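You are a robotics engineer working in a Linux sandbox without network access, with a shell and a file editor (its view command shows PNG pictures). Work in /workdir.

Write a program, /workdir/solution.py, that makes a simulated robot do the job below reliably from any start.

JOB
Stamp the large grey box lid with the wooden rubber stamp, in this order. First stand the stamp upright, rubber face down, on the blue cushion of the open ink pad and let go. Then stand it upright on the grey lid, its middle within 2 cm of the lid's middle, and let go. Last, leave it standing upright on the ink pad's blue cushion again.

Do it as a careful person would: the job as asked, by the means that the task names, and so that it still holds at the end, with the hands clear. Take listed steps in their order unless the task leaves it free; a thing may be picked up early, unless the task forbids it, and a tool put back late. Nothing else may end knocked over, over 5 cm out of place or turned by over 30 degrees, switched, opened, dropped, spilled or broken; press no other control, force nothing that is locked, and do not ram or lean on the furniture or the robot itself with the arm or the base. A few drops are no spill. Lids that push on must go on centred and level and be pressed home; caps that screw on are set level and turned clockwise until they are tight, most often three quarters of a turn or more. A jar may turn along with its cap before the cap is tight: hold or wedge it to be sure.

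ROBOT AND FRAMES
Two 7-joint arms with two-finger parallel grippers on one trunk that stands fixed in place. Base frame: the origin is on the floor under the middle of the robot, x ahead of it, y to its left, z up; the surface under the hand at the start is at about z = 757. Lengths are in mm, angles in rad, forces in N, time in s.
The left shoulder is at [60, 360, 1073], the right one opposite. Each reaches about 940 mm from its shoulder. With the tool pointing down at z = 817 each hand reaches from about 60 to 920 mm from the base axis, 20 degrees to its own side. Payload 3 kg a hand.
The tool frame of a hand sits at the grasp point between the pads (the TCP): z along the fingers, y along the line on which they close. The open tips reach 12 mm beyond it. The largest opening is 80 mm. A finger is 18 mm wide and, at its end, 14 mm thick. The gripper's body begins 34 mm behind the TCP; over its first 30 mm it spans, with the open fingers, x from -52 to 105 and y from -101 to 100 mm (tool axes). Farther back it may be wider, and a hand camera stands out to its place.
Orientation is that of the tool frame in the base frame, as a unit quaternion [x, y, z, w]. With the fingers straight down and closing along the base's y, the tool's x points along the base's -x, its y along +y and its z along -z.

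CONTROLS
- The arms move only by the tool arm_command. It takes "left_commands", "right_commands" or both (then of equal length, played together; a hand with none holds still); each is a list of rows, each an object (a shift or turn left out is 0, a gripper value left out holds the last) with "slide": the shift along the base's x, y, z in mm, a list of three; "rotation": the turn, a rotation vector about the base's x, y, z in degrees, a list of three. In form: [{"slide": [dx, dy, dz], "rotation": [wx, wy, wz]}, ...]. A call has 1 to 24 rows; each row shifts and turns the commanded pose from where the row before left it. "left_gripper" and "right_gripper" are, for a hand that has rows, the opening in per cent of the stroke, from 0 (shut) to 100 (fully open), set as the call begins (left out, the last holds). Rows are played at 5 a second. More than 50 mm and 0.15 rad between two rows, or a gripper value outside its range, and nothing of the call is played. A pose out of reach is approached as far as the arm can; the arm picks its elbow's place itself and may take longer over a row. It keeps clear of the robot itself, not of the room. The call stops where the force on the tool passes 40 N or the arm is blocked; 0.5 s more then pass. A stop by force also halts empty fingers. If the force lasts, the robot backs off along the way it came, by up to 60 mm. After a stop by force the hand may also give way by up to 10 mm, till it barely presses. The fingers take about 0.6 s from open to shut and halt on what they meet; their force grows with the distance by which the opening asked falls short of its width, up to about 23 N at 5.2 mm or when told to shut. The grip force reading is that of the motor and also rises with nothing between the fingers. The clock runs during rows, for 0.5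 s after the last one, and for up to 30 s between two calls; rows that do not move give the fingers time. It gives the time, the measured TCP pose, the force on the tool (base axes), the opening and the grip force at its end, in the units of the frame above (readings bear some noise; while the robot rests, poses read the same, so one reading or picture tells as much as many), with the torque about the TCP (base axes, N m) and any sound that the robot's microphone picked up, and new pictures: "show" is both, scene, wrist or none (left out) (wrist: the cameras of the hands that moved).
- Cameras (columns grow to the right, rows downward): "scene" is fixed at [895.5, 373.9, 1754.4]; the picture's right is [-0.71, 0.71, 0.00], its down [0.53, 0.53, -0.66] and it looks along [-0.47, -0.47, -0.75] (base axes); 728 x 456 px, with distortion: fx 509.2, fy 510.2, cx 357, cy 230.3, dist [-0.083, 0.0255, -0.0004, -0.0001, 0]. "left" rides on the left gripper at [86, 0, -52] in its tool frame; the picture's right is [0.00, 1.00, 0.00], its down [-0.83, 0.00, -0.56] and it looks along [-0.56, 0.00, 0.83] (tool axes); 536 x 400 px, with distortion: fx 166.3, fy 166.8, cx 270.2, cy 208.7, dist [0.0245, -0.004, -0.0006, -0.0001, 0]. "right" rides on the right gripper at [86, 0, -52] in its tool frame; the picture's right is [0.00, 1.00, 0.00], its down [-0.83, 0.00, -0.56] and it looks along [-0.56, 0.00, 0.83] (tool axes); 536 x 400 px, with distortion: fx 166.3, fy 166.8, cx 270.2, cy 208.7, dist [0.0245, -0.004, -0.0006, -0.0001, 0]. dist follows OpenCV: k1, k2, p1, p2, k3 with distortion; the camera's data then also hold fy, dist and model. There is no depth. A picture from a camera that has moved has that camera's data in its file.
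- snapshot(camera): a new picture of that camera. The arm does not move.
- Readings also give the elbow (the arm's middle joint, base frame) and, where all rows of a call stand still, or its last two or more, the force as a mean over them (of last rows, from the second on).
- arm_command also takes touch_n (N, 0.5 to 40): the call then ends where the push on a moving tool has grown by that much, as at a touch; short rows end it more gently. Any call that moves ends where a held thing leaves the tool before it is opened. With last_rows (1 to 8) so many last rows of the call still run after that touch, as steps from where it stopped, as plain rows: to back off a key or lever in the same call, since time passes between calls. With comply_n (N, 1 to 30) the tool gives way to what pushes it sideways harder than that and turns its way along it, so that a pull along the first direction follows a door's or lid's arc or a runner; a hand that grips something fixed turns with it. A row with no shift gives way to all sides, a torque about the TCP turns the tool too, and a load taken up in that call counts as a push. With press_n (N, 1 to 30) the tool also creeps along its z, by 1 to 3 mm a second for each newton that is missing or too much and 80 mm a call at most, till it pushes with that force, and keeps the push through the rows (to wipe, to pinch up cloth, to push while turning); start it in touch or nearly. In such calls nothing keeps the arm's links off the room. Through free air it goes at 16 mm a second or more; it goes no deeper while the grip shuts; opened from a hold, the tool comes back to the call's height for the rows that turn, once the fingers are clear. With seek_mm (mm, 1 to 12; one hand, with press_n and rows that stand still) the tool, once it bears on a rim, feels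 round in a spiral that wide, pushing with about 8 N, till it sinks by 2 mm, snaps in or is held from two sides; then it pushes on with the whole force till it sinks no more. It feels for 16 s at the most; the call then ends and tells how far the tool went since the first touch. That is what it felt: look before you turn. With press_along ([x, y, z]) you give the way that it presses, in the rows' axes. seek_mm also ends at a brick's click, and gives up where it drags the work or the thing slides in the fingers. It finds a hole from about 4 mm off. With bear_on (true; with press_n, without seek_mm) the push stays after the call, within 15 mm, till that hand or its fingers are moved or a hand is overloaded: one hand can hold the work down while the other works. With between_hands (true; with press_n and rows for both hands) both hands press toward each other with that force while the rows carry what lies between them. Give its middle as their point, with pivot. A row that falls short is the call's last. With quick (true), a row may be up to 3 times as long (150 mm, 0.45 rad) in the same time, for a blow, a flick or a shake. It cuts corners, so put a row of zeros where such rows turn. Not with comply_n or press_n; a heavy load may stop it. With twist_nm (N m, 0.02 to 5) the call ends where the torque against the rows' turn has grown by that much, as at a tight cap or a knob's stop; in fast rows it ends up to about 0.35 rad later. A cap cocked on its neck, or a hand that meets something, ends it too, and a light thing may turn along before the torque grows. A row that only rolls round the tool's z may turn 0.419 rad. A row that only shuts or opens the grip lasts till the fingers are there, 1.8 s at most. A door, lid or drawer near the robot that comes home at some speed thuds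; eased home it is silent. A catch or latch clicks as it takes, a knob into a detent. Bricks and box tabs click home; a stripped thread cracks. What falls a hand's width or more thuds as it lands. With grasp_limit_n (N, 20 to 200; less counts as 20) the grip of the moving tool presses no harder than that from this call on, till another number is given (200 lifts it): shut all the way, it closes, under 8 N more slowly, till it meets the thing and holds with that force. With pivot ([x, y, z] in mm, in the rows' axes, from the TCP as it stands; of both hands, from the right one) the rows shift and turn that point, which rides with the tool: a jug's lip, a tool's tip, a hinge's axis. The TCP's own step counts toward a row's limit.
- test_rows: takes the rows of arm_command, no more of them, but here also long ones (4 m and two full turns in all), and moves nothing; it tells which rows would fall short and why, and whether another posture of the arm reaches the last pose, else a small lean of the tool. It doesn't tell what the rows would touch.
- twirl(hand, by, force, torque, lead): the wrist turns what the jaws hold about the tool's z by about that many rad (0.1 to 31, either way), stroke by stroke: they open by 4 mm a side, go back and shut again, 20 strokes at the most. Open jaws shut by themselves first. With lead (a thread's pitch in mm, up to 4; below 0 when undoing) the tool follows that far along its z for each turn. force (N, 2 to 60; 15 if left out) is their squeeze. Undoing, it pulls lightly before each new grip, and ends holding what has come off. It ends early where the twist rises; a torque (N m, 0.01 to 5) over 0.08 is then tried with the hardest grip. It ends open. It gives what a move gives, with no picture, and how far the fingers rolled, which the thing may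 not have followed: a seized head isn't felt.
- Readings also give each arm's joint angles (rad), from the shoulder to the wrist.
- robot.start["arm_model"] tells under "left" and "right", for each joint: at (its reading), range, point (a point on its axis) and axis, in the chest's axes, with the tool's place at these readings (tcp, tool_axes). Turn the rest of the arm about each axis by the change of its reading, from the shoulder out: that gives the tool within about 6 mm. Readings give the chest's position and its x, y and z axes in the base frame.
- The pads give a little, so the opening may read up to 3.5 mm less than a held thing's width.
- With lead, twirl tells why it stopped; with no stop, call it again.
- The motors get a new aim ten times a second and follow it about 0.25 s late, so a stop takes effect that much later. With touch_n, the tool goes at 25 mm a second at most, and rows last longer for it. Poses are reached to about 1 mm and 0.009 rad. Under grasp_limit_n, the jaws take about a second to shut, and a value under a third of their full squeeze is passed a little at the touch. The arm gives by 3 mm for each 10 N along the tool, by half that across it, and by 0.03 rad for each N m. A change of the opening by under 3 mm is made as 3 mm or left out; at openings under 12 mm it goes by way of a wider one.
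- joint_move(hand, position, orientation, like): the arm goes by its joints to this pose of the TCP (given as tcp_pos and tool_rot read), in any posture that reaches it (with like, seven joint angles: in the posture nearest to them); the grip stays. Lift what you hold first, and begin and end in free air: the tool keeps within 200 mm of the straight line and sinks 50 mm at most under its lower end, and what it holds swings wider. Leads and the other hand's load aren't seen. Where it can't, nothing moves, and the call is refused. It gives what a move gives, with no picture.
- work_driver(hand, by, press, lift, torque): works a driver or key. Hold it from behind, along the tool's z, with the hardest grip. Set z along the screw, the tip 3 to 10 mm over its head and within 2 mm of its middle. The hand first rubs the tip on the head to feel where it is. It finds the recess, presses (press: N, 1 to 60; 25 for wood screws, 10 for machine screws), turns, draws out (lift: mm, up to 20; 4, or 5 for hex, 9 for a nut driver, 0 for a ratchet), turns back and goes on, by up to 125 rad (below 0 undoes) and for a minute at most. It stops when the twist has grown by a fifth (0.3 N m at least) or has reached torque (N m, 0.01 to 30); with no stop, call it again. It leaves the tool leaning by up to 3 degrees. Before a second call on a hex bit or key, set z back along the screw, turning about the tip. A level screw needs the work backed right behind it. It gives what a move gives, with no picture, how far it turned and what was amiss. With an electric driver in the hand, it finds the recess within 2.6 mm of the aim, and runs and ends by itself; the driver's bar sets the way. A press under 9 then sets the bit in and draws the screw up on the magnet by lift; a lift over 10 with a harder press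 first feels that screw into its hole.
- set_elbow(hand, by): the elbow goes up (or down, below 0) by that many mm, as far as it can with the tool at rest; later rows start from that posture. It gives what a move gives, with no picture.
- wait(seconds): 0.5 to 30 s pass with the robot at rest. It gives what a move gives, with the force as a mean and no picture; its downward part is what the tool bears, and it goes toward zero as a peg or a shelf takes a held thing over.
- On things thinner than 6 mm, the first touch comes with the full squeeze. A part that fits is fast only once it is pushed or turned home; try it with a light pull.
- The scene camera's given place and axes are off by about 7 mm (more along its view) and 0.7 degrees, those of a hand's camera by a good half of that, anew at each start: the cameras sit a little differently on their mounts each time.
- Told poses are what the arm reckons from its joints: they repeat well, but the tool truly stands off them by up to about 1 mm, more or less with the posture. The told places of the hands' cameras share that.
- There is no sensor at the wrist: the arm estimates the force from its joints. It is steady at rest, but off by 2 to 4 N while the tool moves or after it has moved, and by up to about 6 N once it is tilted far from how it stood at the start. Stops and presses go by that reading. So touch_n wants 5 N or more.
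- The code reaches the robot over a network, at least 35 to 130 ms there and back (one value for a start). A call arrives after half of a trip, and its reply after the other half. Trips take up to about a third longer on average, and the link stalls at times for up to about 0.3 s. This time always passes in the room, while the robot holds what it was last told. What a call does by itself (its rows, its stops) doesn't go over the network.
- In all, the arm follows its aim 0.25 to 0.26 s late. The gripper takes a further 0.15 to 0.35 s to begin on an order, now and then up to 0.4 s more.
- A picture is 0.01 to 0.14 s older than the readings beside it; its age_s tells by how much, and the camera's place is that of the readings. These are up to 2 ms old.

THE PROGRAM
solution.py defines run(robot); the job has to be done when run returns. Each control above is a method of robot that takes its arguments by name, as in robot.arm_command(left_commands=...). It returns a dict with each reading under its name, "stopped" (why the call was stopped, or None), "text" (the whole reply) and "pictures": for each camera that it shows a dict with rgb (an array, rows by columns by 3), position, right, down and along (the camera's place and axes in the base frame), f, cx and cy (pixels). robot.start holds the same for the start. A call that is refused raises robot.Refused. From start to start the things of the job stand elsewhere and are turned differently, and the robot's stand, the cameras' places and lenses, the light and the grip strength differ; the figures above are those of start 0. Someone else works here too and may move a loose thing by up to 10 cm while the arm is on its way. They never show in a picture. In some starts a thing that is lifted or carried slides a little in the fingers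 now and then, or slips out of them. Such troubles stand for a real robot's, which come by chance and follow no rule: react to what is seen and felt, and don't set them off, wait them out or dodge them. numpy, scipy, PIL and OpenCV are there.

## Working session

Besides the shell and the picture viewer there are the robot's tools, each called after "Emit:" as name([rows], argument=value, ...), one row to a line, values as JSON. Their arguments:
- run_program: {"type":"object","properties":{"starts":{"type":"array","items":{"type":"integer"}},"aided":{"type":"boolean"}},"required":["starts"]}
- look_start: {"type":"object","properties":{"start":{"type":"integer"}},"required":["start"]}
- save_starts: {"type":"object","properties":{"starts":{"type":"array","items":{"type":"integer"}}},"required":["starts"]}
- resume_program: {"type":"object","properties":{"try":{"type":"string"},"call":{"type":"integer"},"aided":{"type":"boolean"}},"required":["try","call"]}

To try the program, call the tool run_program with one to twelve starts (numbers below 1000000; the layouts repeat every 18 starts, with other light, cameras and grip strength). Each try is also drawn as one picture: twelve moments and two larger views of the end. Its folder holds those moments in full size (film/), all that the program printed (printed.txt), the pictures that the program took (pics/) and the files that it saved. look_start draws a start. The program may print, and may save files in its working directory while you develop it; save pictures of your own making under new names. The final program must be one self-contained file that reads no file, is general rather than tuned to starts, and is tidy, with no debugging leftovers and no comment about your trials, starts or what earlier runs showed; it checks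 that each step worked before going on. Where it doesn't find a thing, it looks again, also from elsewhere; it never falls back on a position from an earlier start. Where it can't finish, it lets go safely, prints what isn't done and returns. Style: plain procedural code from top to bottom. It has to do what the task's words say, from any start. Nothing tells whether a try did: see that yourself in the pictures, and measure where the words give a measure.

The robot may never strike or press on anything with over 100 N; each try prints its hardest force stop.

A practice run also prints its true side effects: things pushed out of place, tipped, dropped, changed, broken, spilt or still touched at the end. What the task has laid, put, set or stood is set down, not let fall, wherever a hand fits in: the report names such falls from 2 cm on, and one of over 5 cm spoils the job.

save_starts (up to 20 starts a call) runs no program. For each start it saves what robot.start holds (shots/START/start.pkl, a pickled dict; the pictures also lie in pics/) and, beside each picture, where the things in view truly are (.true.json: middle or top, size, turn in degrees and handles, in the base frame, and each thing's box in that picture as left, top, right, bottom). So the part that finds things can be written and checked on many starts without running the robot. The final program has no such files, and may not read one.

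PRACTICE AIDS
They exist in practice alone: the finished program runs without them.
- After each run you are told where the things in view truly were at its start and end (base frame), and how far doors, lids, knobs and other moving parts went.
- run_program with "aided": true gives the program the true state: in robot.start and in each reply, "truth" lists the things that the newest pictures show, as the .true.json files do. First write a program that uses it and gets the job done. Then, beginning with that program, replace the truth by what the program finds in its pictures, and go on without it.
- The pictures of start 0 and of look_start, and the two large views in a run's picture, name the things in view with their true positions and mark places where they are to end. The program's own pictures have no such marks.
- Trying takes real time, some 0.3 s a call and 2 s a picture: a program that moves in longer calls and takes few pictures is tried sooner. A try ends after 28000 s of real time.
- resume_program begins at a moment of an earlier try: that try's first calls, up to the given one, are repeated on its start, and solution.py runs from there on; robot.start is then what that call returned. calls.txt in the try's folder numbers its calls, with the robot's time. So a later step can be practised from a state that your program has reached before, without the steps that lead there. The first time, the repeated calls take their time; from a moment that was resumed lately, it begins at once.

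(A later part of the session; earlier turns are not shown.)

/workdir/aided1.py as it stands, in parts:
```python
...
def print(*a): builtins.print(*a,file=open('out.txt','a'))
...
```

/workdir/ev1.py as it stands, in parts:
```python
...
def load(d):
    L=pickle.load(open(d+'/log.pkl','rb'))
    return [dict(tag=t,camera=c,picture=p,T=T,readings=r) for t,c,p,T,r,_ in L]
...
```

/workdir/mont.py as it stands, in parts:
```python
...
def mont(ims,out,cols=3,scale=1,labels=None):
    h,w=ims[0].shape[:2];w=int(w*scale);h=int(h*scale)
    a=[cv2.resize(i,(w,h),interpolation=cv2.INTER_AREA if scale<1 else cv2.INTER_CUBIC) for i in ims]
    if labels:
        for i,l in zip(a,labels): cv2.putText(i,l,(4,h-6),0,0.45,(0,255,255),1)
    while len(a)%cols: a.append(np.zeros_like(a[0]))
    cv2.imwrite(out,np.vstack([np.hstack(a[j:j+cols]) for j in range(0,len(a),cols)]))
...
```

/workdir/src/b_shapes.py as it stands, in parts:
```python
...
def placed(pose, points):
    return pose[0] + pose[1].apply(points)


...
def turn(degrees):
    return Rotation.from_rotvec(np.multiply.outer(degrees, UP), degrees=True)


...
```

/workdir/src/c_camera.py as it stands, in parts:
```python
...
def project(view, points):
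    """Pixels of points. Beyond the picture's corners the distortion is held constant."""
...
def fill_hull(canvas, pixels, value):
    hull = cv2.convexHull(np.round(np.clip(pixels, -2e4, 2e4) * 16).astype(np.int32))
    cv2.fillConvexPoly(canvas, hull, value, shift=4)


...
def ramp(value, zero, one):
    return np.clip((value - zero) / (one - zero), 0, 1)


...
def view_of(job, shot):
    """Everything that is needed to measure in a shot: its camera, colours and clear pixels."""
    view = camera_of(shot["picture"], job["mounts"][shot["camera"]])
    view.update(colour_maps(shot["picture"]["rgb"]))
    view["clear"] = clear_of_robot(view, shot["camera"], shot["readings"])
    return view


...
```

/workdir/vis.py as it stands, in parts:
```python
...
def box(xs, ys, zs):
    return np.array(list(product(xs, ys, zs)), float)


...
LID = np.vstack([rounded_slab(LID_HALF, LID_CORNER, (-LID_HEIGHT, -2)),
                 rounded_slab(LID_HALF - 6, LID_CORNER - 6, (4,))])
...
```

```bash
cd /workdir && cat src/a_head.py src/b_shapes.py src/c_camera.py
```

```text
"""Ink the rubber stamp, stamp the middle of the grey lid, and stand the stamp back on the pad.

Lengths are in mm and angles in degrees. The pose of a thing or of a tool is a
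pair (position, Rotation) in the base frame. The stamp's origin is the middle of
its knob, the pad's the middle of its cushion, the lid's the middle of its face.
"""
from itertools import combinations, product

import cv2
import numpy as np
from scipy.optimize import least_squares
from scipy.spatial.transform import Rotation

# The robot.
HANDS = ("left", "right")
OTHER = {"left": "right", "right": "left"}
SIDE = {"left": 1, "right": -1}
SHOULDER = {"left": np.array([60.0, 360, 1073]), "right": np.array([60.0, -360, 1073])}
UPPER_ARM, FOREARM, WRIST_OFFSET, WRIST_BACK = 326.6, 392.8, 88.0, 207.0
FINGERS_DOWN = Rotation.from_quat([0, 1, 0, 0])
UP = np.array([0.0, 0, 1])

# The table and the things.
CLOTH_Z = 760.0
TABLE_X, TABLE_Y = (280, 1080), (-640, 640)
CUSHION_HALF, CUSHION_HEIGHT = np.array([50.0, 31]), 14.0
LID_HALF, LID_CORNER, LID_HEIGHT = np.array([200.0, 150]), 42.0, 19.0
KNOB_HEIGHT, KNOB_RADIUS = 61.0, 16.0


# ---------------------------------------------------------------- shapes

def box(xs, ys, zs):
    return np.array(list(product(xs, ys, zs)), float)


def rounded_slab(half, corner, heights):
    """Outline points of a rectangle with round corners, at each of the heights."""
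    arc = np.radians([0, 22.5, 45, 67.5, 90])
    quarter = np.c_[np.cos(arc), np.sin(arc)] * corner + half - corner
    return np.array([[sx * x, sy * y, z] for x, y in quarter
                     for sx, sy, z in product((-1, 1), (-1, 1), heights)])


def lathe(profile):
    """Points of a turned body, from (height, radius) pairs."""
    around = np.radians(np.arange(0, 360, 22.5))
    return np.array([[r * np.cos(a), r * np.sin(a), z] for z, r in profile for a in around])


FOOT = -KNOB_HEIGHT * UP
RUBBER = box((-29, 29), (-14.5, 14.5), (0, 3.5)) + FOOT
BLOCK = rounded_slab(np.array([31, 16]), 3, (3.5, 17.5)) + FOOT
LABEL = box((-25, 25), (-16,), (4.5, 15.5)) + FOOT
NECK = lathe([(18, 8.5), (36, 7.1)]) + FOOT
KNOB = lathe([(36, 7.1), (52, 13.3), (60, 15.5), (66, 15.2), (70, 13.6), (74, 9.5), (77.5, 1)]) + FOOT
CUSHION = box((-CUSHION_HALF[0], CUSHION_HALF[0]), (-CUSHION_HALF[1], CUSHION_HALF[1]), (0,))
LID = np.vstack([rounded_slab(LID_HALF, LID_CORNER, (-LID_HEIGHT, -2)),
                 rounded_slab(LID_HALF - 6, LID_CORNER - 6, (4,))])
HAND_BODY = box((-22, 22), (-101, 101), (-34, -100))
HAND_BOX = box((-52, -22), (-25, 25), (-44, -100))
HAND_CAMERA = np.vstack([box((x,), (-22, 22), (z,)) for x, z in ((74, -60), (97, -43), (110, -62), (87, -80))])
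HAND_WRIST = box((-52, 52), (-52, 52), (-100, -290))


def fingers(opening):
    """The corner points of the two fingers in the tool frame."""
    inner = opening / 2
    one = np.vstack([box((-9, 9), (inner, inner + 14), (12,)),
                     box((-11, 11), (inner, inner + 30), (-34,))])
    return [one, one * [1, -1, 1]]


def placed(pose, points):
    return pose[0] + pose[1].apply(points)


def local(pose, points):
    return pose[1].inv().apply(points - pose[0])


def turn(degrees):
    return Rotation.from_rotvec(np.multiply.outer(degrees, UP), degrees=True)


def bearing(vector):
    return np.degrees(np.arctan2(vector[..., 1], vector[..., 0]))


def wrap(angle):
    return (angle + 180) % 360 - 180


def yaw_of(pose):
    return bearing(pose[1].apply([1, 0, 0]))


def tilt_of(pose):
    return np.degrees(np.arccos(np.clip(pose[1].apply(UP)[2], -1, 1)))


def outside(points, half, corner=0.0):
    """How far points lie outside a rectangle with round corners; below 0 inside."""
    over = np.abs(points[..., :2]) - half + corner
    return np.linalg.norm(np.maximum(over, 0), axis=-1) + np.minimum(over.max(-1), 0) - corner


def ground(job, points, margin=0.0):
    """The height of what lies under the points (cloth, pad or lid), widened by a margin."""
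    points = np.atleast_2d(points)
    on_pad, on_lid = local(job["pad"], points), local(job["lid"], points)
    case = outside(on_pad, np.array([55, 36])) < margin
    cushion = outside(on_pad, CUSHION_HALF) < -margin
    cover = outside(on_pad - [0, 72, 0], np.array([55, 36])) < margin
    off_lid = outside(on_lid, LID_HALF, LID_CORNER)
    return job["cloth"] + np.select(
        [off_lid < -30 - margin, off_lid < margin, cushion, case, cover],
        [LID_HEIGHT, LID_HEIGHT + 4.5, CUSHION_HEIGHT, CUSHION_HEIGHT + 2, 6])


# ---------------------------------------------------------------- cameras

def camera_of(picture, mount):
    """A picture's camera, corrected by the mount's shift and turn (in its own axes)."""
    axes = np.array([picture["right"], picture["down"], picture["along"]], float)
    return {"eye": np.array(picture["position"]) + mount[:3] @ axes,
            "axes": Rotation.from_rotvec(mount[3:], degrees=True).as_matrix() @ axes,
            "lens": np.array([[picture["f"], 0, picture["cx"]],
                              [0, picture.get("fy", picture["f"]), picture["cy"]], [0, 0, 1]]),
            "dist": np.array(picture.get("dist", np.zeros(5)), float),
            "size": np.array(picture["rgb"].shape[1::-1])}


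def depth_in(view, points):
    return (points - view["eye"]) @ view["axes"][2]


def project(view, points):
    """Pixels of points. Beyond the picture's corners the distortion is held constant."""
    seen = (points - view["eye"]) @ view["axes"].T
    flat = seen[..., :2] / np.maximum(seen[..., 2:], 2.0)
    focal, centre = np.diag(view["lens"])[:2], view["lens"][:2, 2]
    r2 = np.minimum((flat ** 2).sum(-1, keepdims=True), 0.3 * ((view["size"] / focal) ** 2).sum())
    k1, k2, p1, p2, k3 = view["dist"]
    skew = np.array([p2, p1])
    gain = 1 + r2 * (k1 + r2 * (k2 + r2 * k3)) + 2 * (np.clip(flat, -2, 2) @ skew)[..., None]
    return (flat * gain + r2 * skew) * focal + centre


def to_plane(view, pixels, height):
    flat = cv2.undistortPoints(pixels.reshape(-1, 1, 2), view["lens"], view["dist"])[:, 0]
    rays = np.c_[flat, np.ones(len(flat))] @ view["axes"]
    return view["eye"] + rays * (height - view["eye"][2]) / rays[:, 2:]


def fill_hull(canvas, pixels, value):
    hull = cv2.convexHull(np.round(np.clip(pixels, -2e4, 2e4) * 16).astype(np.int32))
    cv2.fillConvexPoly(canvas, hull, value, shift=4)


def tool_of(readings, hand):
    return np.array(readings[hand + "_tcp_pos"], float), Rotation.from_quat(readings[hand + "_tool_rot"])


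def clear_of_robot(view, camera, readings):
    """1 for each pixel that the robot's own hands and arms don't cover."""
    clear = np.ones(view["size"][::-1], np.uint8)
    joint = box((-65, 65), (-65, 65), (-65, 65))
    for hand in HANDS:
        tool = tool_of(readings, hand)
        parts = [placed(tool, part) for part in fingers(readings[hand + "_grip_width"]) + [HAND_BODY]]
        if hand != camera:
            elbow = joint + readings[hand + "_elbow"]
            parts += [placed(tool, part) for part in (HAND_BOX, HAND_CAMERA, HAND_WRIST)]
            parts += [np.vstack([elbow, joint + end]) for end in (SHOULDER[hand], placed(tool, -WRIST_BACK * UP))]
        for part in parts:
            depth = depth_in(view, part)
            if depth.min() > 0 or (hand == camera and depth.max() > 0):
                fill_hull(clear, project(view, part), 0)
    return cv2.erode(clear, np.ones((3, 3), np.uint8)).astype(np.float32)


def ramp(value, zero, one):
    return np.clip((value - zero) / (one - zero), 0, 1)


def colour_maps(rgb):
    """How much each pixel looks like the stamp's wood, the pad's cushion and the lid's grey."""
    smooth = cv2.GaussianBlur(rgb.astype(np.float32), (0, 0), 0.7) + 4
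    red, green, blue = np.moveaxis(np.log(smooth), -1, 0)
    redder, yellower = red - green, green - blue
    light = smooth[..., 2] / np.percentile(smooth[::4, ::4, 2], 90)
    wood = np.minimum.reduce([ramp(yellower, 0.14, 0.24), ramp(redder, 0.03, 0.11),
                              ramp(yellower - 0.7 * redder, 0.0, 0.07)])
    cushion = np.minimum.reduce([ramp(-yellower, 0.24, 0.38), ramp(light, 0.35, 0.6),
                                 ramp(0.7 * redder - yellower, 0.11, 0.19)])
    neutral = ramp(np.hypot(redder, yellower), 0.17, 0.09)
    return {"stamp": wood, "pad": cushion, "lid": neutral * ramp(light, 0.15, 0.3),
            "cover": neutral * ramp(light, 0.8, 0.5)}


def view_of(job, shot):
    """Everything that is needed to measure in a shot: its camera, colours and clear pixels."""
    view = camera_of(shot["picture"], job["mounts"][shot["camera"]])
    view.update(colour_maps(shot["picture"]["rgb"]))
    view["clear"] = clear_of_robot(view, shot["camera"], shot["readings"])
    return view


def table_grid(step, height):
    x, y = np.meshgrid(np.arange(*TABLE_X, step, dtype=float), np.arange(*TABLE_Y, step, dtype=float))
    return np.stack([x, y, np.full_like(x, height)], -1)


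def from_above(view, image, grid):
    """An image laid out on a table grid, and how many clear pixels span each cell."""
    pixels = project(view, grid).astype(np.float32)
    along_y, along_x = np.gradient(pixels, axis=(0, 1))
    detail = np.sqrt(np.abs(along_x[..., 0] * along_y[..., 1] - along_x[..., 1] * along_y[..., 0]))
    clear = cv2.remap(view["clear"], pixels, None, cv2.INTER_NEAREST) * (depth_in(view, grid) > 20)
    return cv2.remap(image.astype(np.float32), pixels, None, cv2.INTER_LINEAR), detail * clear


def match_cloth(job, shots, levels):
    """Pixels that show the same spot of the cloth's pattern, for each pair of shots."""
    step = 2
    grid = table_grid(step, job["cloth"])
    views = [view_of(job, shot) for shot in shots]
    tops, usable = [], []
    for shot, view in zip(shots, views):
        top, detail = from_above(view, cv2.cvtColor(shot["picture"]["rgb"], cv2.COLOR_RGB2GRAY), grid)
        top = np.log(top + 20)
        top = cv2.GaussianBlur(top, (0, 0), 1) - cv2.GaussianBlur(top, (0, 0), 8)
        top /= np.sqrt(cv2.GaussianBlur(top * top, (0, 0), 10)) + 0.05
        tops.append(np.clip(128 + 50 * top, 0, 255).astype(np.uint8))
        usable.append(cv2.erode((detail > 0.5).astype(np.uint8), np.ones((25, 25), np.uint8)))
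    matches = []
    for i, j in combinations(range(len(shots)), 2):
        first = cv2.goodFeaturesToTrack(tops[i], 80, 0.15, 10, mask=usable[i] & usable[j], blockSize=15)
        if first is None:
            continue
        second, found, error = cv2.calcOpticalFlowPyrLK(tops[i], tops[j], first, None,
                                                        winSize=(25, 25), maxLevel=levels)
        good = (found[:, 0] > 0) & (error[:, 0] < 14)
        if good.sum() >= 3:
            spots = [grid[0, 0] + step * np.c_[cells[good, 0], np.zeros(good.sum())] for cells in (first, second)]
            matches.append((i, j, project(views[i], spots[0]), project(views[j], spots[1])))
    return matches


def calibrate(job, shots):
    """Find how the cameras sit on their mounts, so that all shots agree about the cloth.

    Returns whether they then do.
    """
    cameras = list(job["mounts"])
    spread = np.r_[np.concatenate([np.array([4, 4, 7, 0.4, 0.4, 0.4]) * (1.8 if camera == "scene" else 1)
                                   for camera in cameras]), 0.3]

    def adopt(scaled):
        values = scaled * spread
        job["mounts"] = dict(zip(cameras, values[:-1].reshape(-1, 6)))
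        job["cloth"] = CLOTH_Z + values[-1]

    def gaps(scaled):
        adopt(scaled)
        views = [camera_of(shot["picture"], job["mounts"][shot["camera"]]) for shot in shots]
        return np.concatenate([(to_plane(views[i], a, job["cloth"]) - to_plane(views[j], b, job["cloth"]))[:, :2]
                               for i, j, a, b in matches]).ravel()

    def misfit(scaled, tolerance):
        gap = gaps(scaled) / tolerance
        return np.r_[0.5 * np.sign(gap) * np.sqrt(np.log1p(gap ** 2)), scaled]

    best = np.zeros(len(spread))
    for levels, tolerance in ((2, 3.0), (1, 1.0)):
        adopt(best)
        matches = match_cloth(job, shots, levels)
        if not matches:
            return False
        best = least_squares(misfit, best, args=(tolerance,), max_nfev=20).x
    left_over = np.abs(gaps(best))
    return len(left_over) > 300 and np.median(left_over) < 1.0
```

```bash
cd /workdir && cat src/d_find.py ev1.py
```

```text
# ---------------------------------------------------------------- finding the things

def parts_of(name, eye):
    """A thing's convex parts from far to near, each with whether it has the thing's colour."""
    if name != "stamp":
        return [(CUSHION if name == "pad" else LID, True)]
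    block = [(BLOCK, True)] + ([(LABEL, False)] if eye[1] < LABEL[0, 1] else [])
    parts = [[(RUBBER, False)], block, [(NECK, True), (KNOB, True)]]
    return sum(parts if eye[2] > RUBBER[:, 2].max() else parts[::-1], [])


def patch_of(name, pose, view):
    """The piece of a view around a thing, shrunk to a handy size; None if it is out of view."""
    points = placed(pose, np.vstack([part for part, _ in parts_of(name, UP)]))
    if depth_in(view, points).max() < 20:
        return None
    pixels = np.clip(project(view, points), 0, view["size"])
    low, high = pixels.min(0), pixels.max(0)
    if (high - low).min() < 4:
        return None
    span = (high - low).max()
    low = np.maximum(low - 0.3 * span - 4, 0).astype(int)
    high = np.minimum(high + 0.3 * span + 4, view["size"]).astype(int)
    size = np.ceil((high - low) * min(1, 100 / span)).astype(int)
    window = np.s_[low[1]:high[1], low[0]:high[0]]
    clear = view["clear"][window]
    if name != "stamp":
        clear = clear * (1 - cv2.dilate(view["stamp"][window], np.ones((5, 5), np.uint8)))
    return {"view": view, "low": low, "size": size, "zoom": size / (high - low), "span": min(span, 100),
            "seen": cv2.resize(view[name][window], size, interpolation=cv2.INTER_AREA),
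            "clear": cv2.resize(clear, size, interpolation=cv2.INTER_AREA)}


def draw(name, pose, patch):
    """How a thing at this pose would look in a patch."""
    fine = 4
    view = patch["view"]
    canvas = np.zeros(patch["size"][::-1] * fine, np.uint8)
    for part, coloured in parts_of(name, local(pose, view["eye"])):
        pixels = (project(view, placed(pose, part)) - patch["low"] + 0.5) * patch["zoom"] * fine - 0.5
        fill_hull(canvas, pixels, 255 if coloured else 0)
    return cv2.resize(canvas, patch["size"], interpolation=cv2.INTER_AREA).astype(np.float32) / 255


def patches_of(name, pose, views):
    return [patch for patch in (patch_of(name, pose, view) for view in views) if patch]


def agreement(name, pose, views):
    """From 0 to 1: how far the colour is seen inside the thing's outline and not just outside."""
    sums = np.zeros((2, 2))
    for patch in patches_of(name, pose, views):
        inside = draw(name, pose, patch)
        around = cv2.dilate(inside, np.ones((3, 3), np.uint8), iterations=2 + int(patch["span"] / 20)) - inside
        for row, zone in zip(sums, (inside, around)):
            row += (zone * patch["clear"] * patch["seen"]).sum(), (zone * patch["clear"]).sum()
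    inside, around = sums[:, 0] / (sums[:, 1] + 10)
    return inside - around


def nudged(pose, change):
    return pose[0] + change[:3], Rotation.from_rotvec(change[3:], degrees=True) * pose[1]


def fit(name, start, views, slack, blurs=(0.08, 0.03, 0.01)):
    """Move a thing's outline from a starting pose onto its colour in the views.

    slack tells how far it is expected to be off: shifts, then turns, along the base's axes.
    """
    slack = np.array(slack, float)
    free = np.flatnonzero(slack)
    probes = np.diag([3, 3, 3, 1, 1, 1] if name == "lid" else [0.7, 0.7, 0.7, 1.2, 1.2, 2])[free]
    change = np.zeros(6)

    def misfit(trial):
        pose = nudged(start, trial)
        images = [cv2.GaussianBlur((draw(name, pose, patch) - patch["seen"]) * patch["clear"],
                                   (0, 0), max(0.8, blur * patch["span"])).ravel() for patch in patches]
        return np.concatenate(images + [trial[free] / slack[free]])

    for blur in blurs:
        patches = patches_of(name, nudged(start, change), views)
        now = misfit(change)
        for _ in range(8):
            slopes = np.array([(misfit(change + probe) - misfit(change - probe)) / 2 for probe in probes])
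            step = np.linalg.solve(slopes @ slopes.T, -slopes @ now)
            step *= min(1, 15 / (np.abs(step).max() + 1e-9))
            after = misfit(change + step @ probes)
            if after @ after >= now @ now:
                break
            change, now = change + step @ probes, after
            if np.abs(step).max() < 0.3:
                break
    return nudged(start, change)


def merged_from_above(name, views, grid):
    """A colour map of the table from all views: 0.5 where seen, -0.5 where not, 0 where hidden."""
    total, weight = 0.0, 0.02
    for view in views:
        top, detail = from_above(view, view[name], grid)
        share = np.minimum(detail, 4) ** 2
        total, weight = total + (top - 0.5) * share, weight + share
    return (total / weight).astype(np.float32)


def with_cover_behind(pad, views):
    """The pad's pose, turned so that its open cover lies toward its own +y."""
    shares = []
    for way in (1, -1):
        points = placed(pad, box(range(-40, 41, 8), way * np.arange(56, 97, 8), (-10,)))
        seen = weight = 1e-6
        for view in views:
            pixels = project(view, points).astype(np.float32)[None]
            depth = depth_in(view, points)
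            clear = cv2.remap(view["clear"], pixels, None, cv2.INTER_NEAREST) * (depth > 20) * 1e4 / (depth ** 2 + 1e4)
            seen += (cv2.remap(view["cover"], pixels, None, cv2.INTER_LINEAR) * clear).sum()
            weight += clear.sum()
        shares.append((seen + 0.2) / (weight + 0.5))
    return pad if shares[0] >= shares[1] else (pad[0], turn(180) * pad[1])


def find_flat(job, name, views):
    """Search the whole table for the pad's cushion or the lid; None if it isn't seen."""
    step, half, height = (2, CUSHION_HALF, CUSHION_HEIGHT) if name == "pad" else (5, LID_HALF, LID_HEIGHT)
    grid = table_grid(step, job["cloth"] + height)
    top = merged_from_above(name, views, grid)
    reach = int(np.linalg.norm(half) / step) + 7
    cells = box(range(-reach, reach + 1), range(-reach, reach + 1), (0,))[:, [1, 0, 2]] * step
    best_score, best = -np.inf, None
    for yaw in range(0, 180, 6):
        off = outside(turn(-yaw).apply(cells), half, LID_CORNER * (name == "lid")).reshape(2 * reach + 1, -1)
        inside, around = off < 0, (off >= 0) & (off < 6 * step)
        score = cv2.filter2D(top, -1, inside / inside.sum() - around / around.sum(), borderType=cv2.BORDER_CONSTANT)
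        if score.max() > best_score:
            best_score, best = score.max(), (grid.reshape(-1, 3)[score.argmax()], turn(yaw))
    pose = fit(name, best, views, (20, 20, 0, 0, 0, 10), blurs=(0.03, 0.01))
    if best_score < 0.3 or agreement(name, pose, views) < 0.45:
        return None
    return with_cover_behind(pose, views) if name == "pad" else pose


def resting(job, middle, rotation):
    """The stamp, turned thus, as it rests on whatever lies under its middle."""
    lowest = rotation.apply(np.vstack([RUBBER, BLOCK, KNOB]))[:, 2].min()
    knob = middle - rotation.apply(FOOT / 2)
    return np.r_[knob[:2], ground(job, middle)[0] - lowest], rotation


def refit_stamp(job, guess, views):
    """Measure the stamp near a guess. One that seems to stand is expected to stand squarely."""
    if tilt_of(guess) > 8:
        return fit("stamp", guess, views, (15, 15, 4, 8, 8, 20))
    return fit("stamp", resting(job, guess[0], turn(yaw_of(guess))), views, (20, 20, 0.8, 0.8, 0.8, 30))


def find_stamp(job, views):
    """Search the whole table for the stamp, standing or lying; None if it isn't seen."""
    grid = table_grid(3, job["cloth"] + 28)
    wood = sum(np.minimum(detail, 3) * top for top, detail in (from_above(v, v["stamp"], grid) for v in views))
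    wood = cv2.GaussianBlur(wood, (0, 0), 7) - cv2.GaussianBlur(wood, (0, 0), 21)
    ways_to_rest = [Rotation.identity()] + [Rotation.from_euler(axis, angle, degrees=True) for axis, angle in
                                            (("x", 90), ("x", -90), ("y", 108), ("y", -108))]
    for _ in range(3):
        spot = grid.reshape(-1, 3)[wood.argmax()]
        wood[np.linalg.norm(grid - spot, axis=-1) < 70] = 0
        guesses = [fit("stamp", resting(job, spot, turn(yaw) * way), views, (30, 30, 0, 0, 0, 30), blurs=(0.12,))
                   for way in ways_to_rest for yaw in range(0, 360, 60)]
        guesses.sort(key=lambda pose: -agreement("stamp", pose, views))
        poses = [refit_stamp(job, guess, views) for guess in guesses[:5]]
        best = max(poses, key=lambda pose: agreement("stamp", pose, views))
        askew = fit("stamp", best, views, (15, 15, 10, 20, 20, 20))
        if agreement("stamp", askew, views) > agreement("stamp", best, views) + 0.04:
            best = askew
        if agreement("stamp", best, views) > 0.55:
            return best
    return None


from vis import *
import pickle,glob,time,sys,os
from multiprocessing import Pool
cv2.setNumThreads(1)
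def load(d):
    L=pickle.load(open(d+'/log.pkl','rb'))
    return [dict(tag=t,camera=c,picture=p,T=T,readings=r) for t,c,p,T,r,_ in L]
def err(p,t,key):
    if p is None: return 'NONE'
    c=np.array(t[key][0] if key=='handles' else t[key]);e=p[0]-c
    return '%5.1f %5.1f %5.1f y%6.1f'%(*e,wrap(yaw_of(p)-t['yaw']) if key!='centre' else (yaw_of(p)-t['yaw']+90)%180-90)
def one(d):
    S=load(d);job={'mounts':{c:np.zeros(6) for c in('left','right','scene')},'cloth':760.}
    cal=[s for s in S if s['tag']=='cal'];t0=time.time()
    ok=calibrate(job,cal);t1=time.time()
    V=[view_of(job,s) for s in cal];T=cal[0]['T']
    job['pad']=find_flat(job,'pad',V);job['lid']=find_flat(job,'lid',V);t2=time.time()
    if job['pad'] is None or job['lid'] is None: return d+' FAIL '+str(job)
    job['stamp']=find_stamp(job,V);t3=time.time()
    pickle.dump(job,open(d+'/job.pkl','wb'))
    return ' '.join([d[5:],str(ok)[0],'%.1f'%job['cloth']]+['| '+err(job[n],T[n],k)+' %.2f'%(agreement(n,job[n],V) if job[n] else 0) for n,k in(('pad','top'),('lid','centre'),('stamp','handles'))]+['t %.0f %.0f %.0f'%(t1-t0,t2-t1,t3-t2)])
if __name__=='__main__':
    for r in Pool(2).imap(one,sorted(glob.glob('runs/00[456]_*'))): print(r)
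```

```bash
cd /workdir && cat solution.py mont.py
```

```text
import numpy as np, pickle
from scipy.spatial.transform import Rotation as Rot
DOWN=Rot.from_quat([0,1,0,0])
SIDE={'left':1,'right':-1}
SH={'left':np.array([60,360,1073.]),'right':np.array([60,-360,1073.])}
PARK={'left':[430,620,1090,-60,20,0],'right':[400,-640,1110,55,20,0]}
S={};LOG=[]
import builtins
def print(*a): builtins.print(*a,file=open('out.txt','a'))
def rot(p): return Rot.from_euler('ZYX',[p[3],-p[4],p[5]],degrees=True)*DOWN
def radial(h,p): return np.degrees(np.arctan2(p[1]-SH[h][1],p[0]-SH[h][0]))
def wrap(a,per=360): return (a+per/2)%per-per/2
def pose_of(h,pos,R):
    az,l,s=(R*DOWN.inv()).as_euler('ZYX',degrees=True);mid=radial(h,pos)-45*SIDE[h]
    return np.r_[pos,mid+wrap(az-mid),-l,s]
def cur(h): return pose_of(h,S['r'][h+'_tcp_pos'],Rot.from_quat(S['r'][h+'_tool_rot']))
def rows(a,b,step=45,n=None):
    a,b=np.array(a,float),np.array(b,float)
    n=n or max(1,int(np.ceil(max(np.linalg.norm(b[:3]-a[:3])/step,np.abs(b[3:]-a[3:]).sum()/8))))
    P=np.linspace(a,b,n+1)
    return [{'slide':(q[:3]-p[:3]).tolist(),'rotation':(rot(q)*rot(p).inv()).as_rotvec(degrees=True).tolist()} for p,q in zip(P,P[1:])]
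def note(r,tag):
    for t in r.get('truth',[]):
        k={'rubber stamp':'stamp','box lid':'lid'}.get(t['name'],'pad' if 'top' in t else None)
        if k:
            v=(t.get('centre',t.get('top')),t['yaw'],t.get('tilt'))
            if k in S and (k!='stamp' or not S.get('held')) and np.linalg.norm(np.array(v[0])-S[k].get('centre',S[k].get('top')))>3: print('MOVED',k,tag,S[k].get('centre',S[k].get('top')),S[k]['yaw'],v,S['r']['right_tcp_pos'],S['r']['left_tcp_pos'],S['r']['clock'])
            S[k]=t
            if k=='stamp' and S.get('held'):
                h=S['held'];o=Rot.from_quat(S['r'][h+'_tool_rot']).inv().apply(np.array(t['handles'][0])-[0,0,13]-S['r'][h+'_tcp_pos'])
                if np.linalg.norm(o)>2.5 or t['tilt']>2: print('SLID',tag,o.round(1),v,S['r'][h+'_grip_width'],S['r']['clock'])
def go(robot,h,p,step=45,**k):
    R=rows(cur(h),p,step)
    for i in range(0,len(R),24):
        S['r']=robot.arm_command(**{h+'_commands':R[i:i+24]},**k);note(S['r'],'go')
        if S['r']['stopped']:
            if 'touch_n' not in k: print('STOP',S['r']['stopped'],S['r'][h+'_tcp_pos'],[l for l in S['r']['text'].split('\n') if 'sound' in l or 'hear' in l])
            return False
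    if np.linalg.norm(cur(h)[:3]-p[:3])>4: print('SHORT',cur(h).round(),np.round(p))
    return True
def grip(robot,h,v):
    S['r']=robot.arm_command(**{h+'_commands':[{}],h+'_gripper':v});note(S['r'],'grip')
def snap(robot,c,tag):
    r=robot.snapshot(camera=c);note(r,tag)
    LOG.append((tag,c,r['pictures'][c],{k:S[k] for k in('stamp','pad','lid')},{k:v for k,v in S['r'].items() if k not in('pictures','truth')},r['truth']))
def stretch(h,p):
    z=rot(p).apply([0,0,1]);q=p[:3]-207*z
    out=q-SH[h];out/=np.linalg.norm(out);m=out-z*(out@z);m/=np.linalg.norm(m)
    return np.linalg.norm(q-88*m-SH[h])
def back(p,d): return np.r_[p[:3]-d*rot(p).apply([0,0,1]),p[3:]]
def atz(p,z): return np.r_[p[:2],z,p[3:]]
def transfer(robot,target):
    k0=np.array(S['stamp']['handles'][0]);k=k0-[0,0,13];yaw=S['stamp']['yaw']
    T=lambda:np.r_[S['pad']['top'][:2],774+48] if target=='pad' else np.r_[S['lid']['centre'][:2],779+48]
    t=T();C=[]
    for h in SIDE:
        for lean in (0,10,20,28,36,44):
            for da in (0,-20,20,-40,40,-60,60):
                az=radial(h,k)+da
                for turn in ([wrap(S['pad']['yaw']-yaw,180)+d for d in(-180,0,180)] if target=='pad' else [radial(h,t)-az]):
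                    a=np.r_[k,az,lean,0];b=np.r_[t,az+turn,lean,0];db=az+turn-radial(h,t)
                    st=max(stretch(h,a),stretch(h,b))
                    if st<721 and abs(db)<110: C.append((lean+(da**2+db**2)/500+max(0,st-680)*1.0+(5 if h!=S.get('hand','right') else 0),h,a,b,st))
    C.sort(key=lambda c:c[0])
    for c,h,a,b,st in C[:12]:
        o='left' if h=='right' else 'right'
        if np.linalg.norm(cur(o)[:3]-PARK[o][:3])>10:
            go(robot,o,atz(cur(o),max(cur(o)[2],930)));go(robot,o,np.array(PARK[o],float))
        W=[cur(h),atz(back(a,90),930),back(a,90),a,atz(a,847),atz(b,847),b,back(b,90)]
        r=robot.test_rows(**{h+'_commands':sum([rows(p,q,n=3) for p,q in zip(W,W[1:])],[])})
        if 'every row' in r['text']: break
        print('rej',h,a.round(),b.round(),round(st),r['text'][:200])
    else:
        print('NOPLAN');return None
    print('plan',target,h,a.round(),b.round(),round(st));S['hand']=h
    go(robot,h,W[1]);go(robot,h,W[2]);snap(robot,h,'app90')
    for d in (35,0):
        if np.linalg.norm(k0-S['stamp']['handles'][0])>4: go(robot,h,W[2]);go(robot,h,W[1]);return False
        go(robot,h,back(a,d),20);snap(robot,h,'app%d'%d)
    if np.linalg.norm(k0-S['stamp']['handles'][0])>4: go(robot,h,W[2]);go(robot,h,W[1]);return False
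    grip(robot,h,0);S['held']=h;print('width',S['r'][h+'_grip_width'],S['r'][h+'_gripper_force'],S['r'][h+'_wrist_force'],a[4])
    ok=go(robot,h,W[4],15);snap(robot,h,'lifted')
    ok=ok and go(robot,h,W[5],25);snap(robot,h,'hover');snap(robot,o,'hover');snap(robot,'scene','hover')
    if ok and np.linalg.norm(T()-t)>4:
        b[:3]=T();ok=go(robot,h,atz(b,847),25)
    if ok: go(robot,h,atz(b,b[2]-10),2.5,touch_n=6)
    grip(robot,h,100);S['held']=None
    b=cur(h);go(robot,h,back(b,90),25);snap(robot,h,'back');go(robot,h,atz(back(b,90),max(930,cur(h)[2])))
    print('placed',ok,S['stamp']['centre'],S['stamp']['yaw'],S['stamp']['tilt'],T())
    if S['stamp']['tilt']>10:
        snap(robot,'scene','fallen')
        for da in (-50,0,50):
            k=np.array(S['stamp']['centre']);az=radial(h,k)+da
            go(robot,h,np.r_[k[:2]-60*np.array([np.cos(np.radians(az)),np.sin(np.radians(az))]),920,az,0,0]);snap(robot,h,'fallen')
        return None
    return ok
def run(robot):
    S['r']=robot.start;note(robot.start,'start')
    def both(L,R):
        n=max(len(rows(cur('left'),L)),len(rows(cur('right'),R)))
        S['r']=robot.arm_command(left_commands=rows(cur('left'),L,n=n),right_commands=rows(cur('right'),R,n=n));note(S['r'],'both')
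        if S['r']['stopped']: print('STOP',S['r']['stopped'])
    both(atz(cur('left'),1080),atz(cur('right'),1080))
    for L,R in (([560,200,1080,0,0,0],[560,-250,1050,0,0,0]),([650,180,1060,45,5,0],[600,-220,1040,-45,5,0]),([540,220,1000,-15,25,0],[560,-260,970,10,25,0]),([600,330,1060,-70,5,0],[600,-370,1040,70,5,0])):
        both(L,R);snap(robot,'left','cal');snap(robot,'right','cal')
    go(robot,'left',np.array(PARK['left'],float));snap(robot,'scene','cal')
    try:
        for target in ('pad','lid','pad'):
            for i in range(4):
                r=transfer(robot,target)
                if r is None: return
                if r: break
    finally: pickle.dump(LOG,open('log.pkl','wb'))
import sys,glob,cv2,numpy as np
def mont(ims,out,cols=3,scale=1,labels=None):
    h,w=ims[0].shape[:2];w=int(w*scale);h=int(h*scale)
    a=[cv2.resize(i,(w,h),interpolation=cv2.INTER_AREA if scale<1 else cv2.INTER_CUBIC) for i in ims]
    if labels:
        for i,l in zip(a,labels): cv2.putText(i,l,(4,h-6),0,0.45,(0,255,255),1)
    while len(a)%cols: a.append(np.zeros_like(a[0]))
    cv2.imwrite(out,np.vstack([np.hstack(a[j:j+cols]) for j in range(0,len(a),cols)]))
if __name__=='__main__':
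    fs=sys.argv[4:]
    mont([cv2.imread(f) for f in fs],sys.argv[1],int(sys.argv[2]),float(sys.argv[3]),[f.split('/')[-1] for f in fs])
```

```bash
cd /workdir && cat > dbg_lid.py <<'E'
from ev1 import *
from mont import mont
ims=[]
for d in ['runs/004_start1','runs/005_start12','runs/005_start14','runs/005_start19']:
    S=load(d);job={'mounts':{c:np.zeros(6) for c in('left','right','scene')},'cloth':760.}
    cal=[s for s in S if s['tag']=='cal']
    for s in (cal[0],cal[-1]):
        v=view_of(job,s)
        ims.append(cv2.resize(s['picture']['rgb'][...,::-1],(536,400)))
        ims.append(cv2.resize(cv2.cvtColor((v['lid']*255).astype(np.uint8),cv2.COLOR_GRAY2BGR),(536,400)))
mont(ims,'pics/lid_dbg.png',4,0.75)
E
python3 dbg_lid.py
```

```text
(no output)
```

View /workdir/pics/lid_dbg.png

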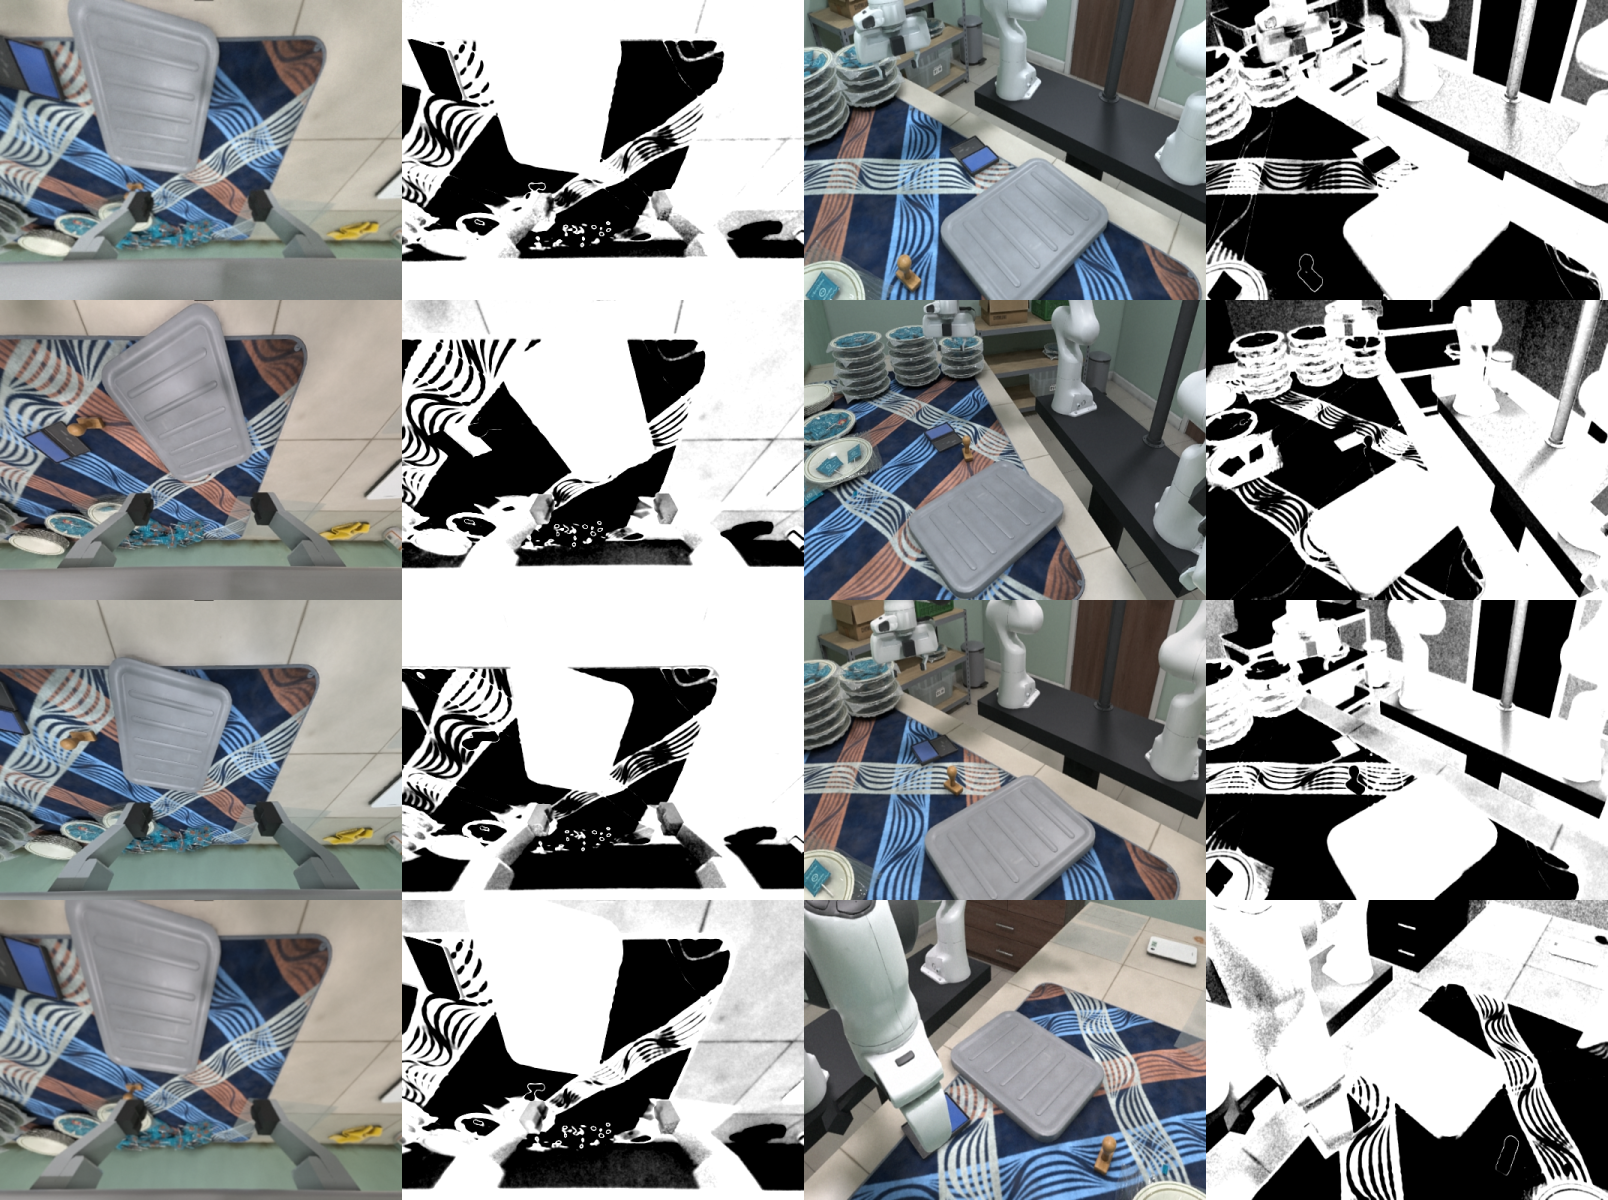

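```bash
cd /workdir && cat > dbg_lid.py <<'E'
from ev1 import *
from mont import mont
ims=[]
def chroma(rgb,s=1.2):
    l=np.log(cv2.GaussianBlur(rgb.astype(np.float32),(0,0),s)+4)
    return np.stack([l[...,0]-l[...,1],l[...,1]-l[...,2]],-1),l
for d in sorted(glob.glob('runs/00[45]_*')):
    S=load(d);job={'mounts':{c:np.zeros(6) for c in('left','right','scene')},'cloth':760.}
    cal=[s for s in S if s['tag']=='cal'];T=cal[0]['T']['lid'];pose=(np.r_[T['centre'][:2],779],turn(T['yaw']))
    out=d[5:]
    for s in (cal[0],cal[1],cal[-1]):
        v=view_of(job,s);c,l=chroma(s['picture']['rgb'])
        m=np.zeros(c.shape[:2],np.uint8);fill_hull(m,project(v,placed(pose,LID*[.95,.95,1])),1);m=(m*v['clear'])>0
        f=np.zeros(c.shape[:2],np.uint8);fill_hull(f,project(v,box((300,340),(-400,-100) if s['camera']!='left' else (400,600),(760,))),1);f=(f*v['clear'])>0
        med=np.median(c[m],0);dist=np.linalg.norm(c-med,axis=-1)
        out+=' | %5.2f %5.2f p95 %.3f fl %5.2f %5.2f'%(*med,np.percentile(dist[m],95),*(np.median(c[f],0)-med if f.any() else (0,0)))
        if d[-2:] in('t1','12','14','19') and s['camera']!='right':
            ims.append(cv2.resize(np.clip(np.dstack([128+0*dist,128+(c-med)[...,0]*800,128+(c-med)[...,1]*800]),0,255).astype(np.uint8),(536,400)))
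            ims.append(cv2.resize(cv2.cvtColor((ramp(dist,.075,.035)*255).astype(np.uint8),cv2.COLOR_GRAY2BGR),(536,400)))
    print(out)
mont(ims,'pics/lid_dbg2.png',4,0.75)
E
python3 dbg_lid.py
```

```text
004_start0 | -0.04 -0.03 p95 0.014 fl  0.00  0.00 | -0.05 -0.01 p95 0.018 fl  0.00  0.00 | -0.02 -0.01 p95 0.007 fl  0.05  0.10
004_start1 | -0.02 -0.03 p95 0.010 fl  0.00  0.00 | -0.04 -0.04 p95 0.011 fl  0.00  0.00 | -0.06 -0.05 p95 0.009 fl  0.05  0.10
004_start10 | -0.02  0.02 p95 0.013 fl  0.00  0.00 |  0.01  0.02 p95 0.027 fl  0.00  0.00 | -0.01  0.00 p95 0.009 fl  0.06  0.11
004_start11 | -0.01 -0.01 p95 0.010 fl  0.00  0.00 |  0.01  0.01 p95 0.014 fl  0.00  0.00 |  0.01 -0.02 p95 0.075 fl  0.05  0.10
004_start2 | -0.07 -0.02 p95 0.011 fl  0.00  0.00 | -0.02 -0.03 p95 0.018 fl  0.00  0.00 |  0.01  0.00 p95 0.020 fl  0.05  0.11
004_start3 |  0.03 -0.01 p95 0.016 fl  0.00  0.00 | -0.01 -0.00 p95 0.014 fl  0.00  0.00 |  0.03  0.00 p95 0.119 fl  0.01  0.13
004_start4 | -0.01 -0.06 p95 0.012 fl  0.00  0.00 | -0.05 -0.10 p95 0.013 fl  0.00  0.00 | -0.01 -0.06 p95 0.010 fl  0.05  0.11
004_start5 |  0.01 -0.02 p95 0.018 fl  0.00  0.00 |  0.01 -0.01 p95 0.012 fl  0.00  0.00 | -0.02 -0.01 p95 0.014 fl  0.04  0.10
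004_start6 | -0.02  0.01 p95 0.012 fl  0.00  0.00 | -0.01  0.02 p95 0.019 fl  0.00  0.00 | -0.03 -0.00 p95 0.020 fl  0.05  0.11
004_start7 | -0.04  0.00 p95 0.017 fl  0.00  0.00 | -0.01  0.00 p95 0.016 fl  0.00  0.00 |  0.01  0.01 p95 0.008 fl  0.05  0.12
004_start8 | -0.00 -0.00 p95 0.011 fl  0.00  0.00 | -0.03 -0.04 p95 0.012 fl  0.00  0.00 |  0.01 -0.01 p95 0.011 fl  0.05  0.10
004_start9 |  0.01  0.02 p95 0.012 fl  0.00  0.00 |  0.03  0.04 p95 0.018 fl  0.00  0.00 | -0.00 -0.01 p95 0.054 fl  0.05  0.12
005_start12 |  0.01 -0.04 p95 0.010 fl  0.00  0.00 | -0.04 -0.06 p95 0.018 fl  0.00  0.00 | -0.04 -0.05 p95 0.048 fl  0.05  0.10
005_start13 |  0.02 -0.06 p95 0.013 fl  0.00  0.00 | -0.11 -0.09 p95 0.020 fl  0.00  0.00 | -0.01 -0.03 p95 0.008 fl -0.00 -0.00
005_start14 | -0.04 -0.05 p95 0.009 fl  0.00  0.00 | -0.01 -0.01 p95 0.013 fl  0.00  0.00 | -0.00 -0.02 p95 0.011 fl  0.04  0.10
005_start15 | -0.01 -0.01 p95 0.011 fl  0.00  0.00 | -0.02  0.01 p95 0.013 fl  0.00  0.00 | -0.01 -0.02 p95 0.009 fl  0.05  0.12
005_start16 |  0.05  0.04 p95 0.012 fl  0.00  0.00 |  0.01  0.02 p95 0.016 fl  0.00  0.00 |  0.03  0.03 p95 0.012 fl  0.05  0.11
005_start17 |  0.06  0.04 p95 0.016 fl  0.00  0.00 |  0.04  0.03 p95 0.032 fl  0.00  0.00 |  0.01  0.01 p95 0.015 fl  0.05  0.11
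005_start18 | -0.01 -0.05 p95 0.016 fl  0.00  0.00 | -0.06 -0.06 p95 0.018 fl  0.00  0.00 | -0.01 -0.04 p95 0.013 fl  0.05  0.11
005_start19 |  0.00 -0.02 p95 0.008 fl  0.00  0.00 | -0.03 -0.04 p95 0.009 fl  0.00  0.00 |  0.00 -0.03 p95 0.013 fl  0.05  0.12
005_start20 |  0.03  0.02 p95 0.012 fl  0.00  0.00 | -0.00  0.00 p95 0.018 fl  0.00  0.00 |  0.04  0.03 p95 0.008 fl  0.05  0.11
005_start21 |  0.04  0.01 p95 0.014 fl  0.00  0.00 |  0.04  0.02 p95 0.012 fl  0.00  0.00 |  0.07  0.02 p95 0.012 fl  0.06  0.12
005_start22 |  0.01  0.08 p95 0.015 fl  0.00  0.00 | -0.03  0.03 p95 0.016 fl  0.00  0.00 |  0.03  0.06 p95 0.009 fl  0.05  0.10
005_start23 | -0.02 -0.04 p95 0.021 fl  0.00  0.00 |  0.02  0.01 p95 0.023 fl  0.00  0.00 |  0.00 -0.02 p95 0.014 fl  0.05  0.11
```

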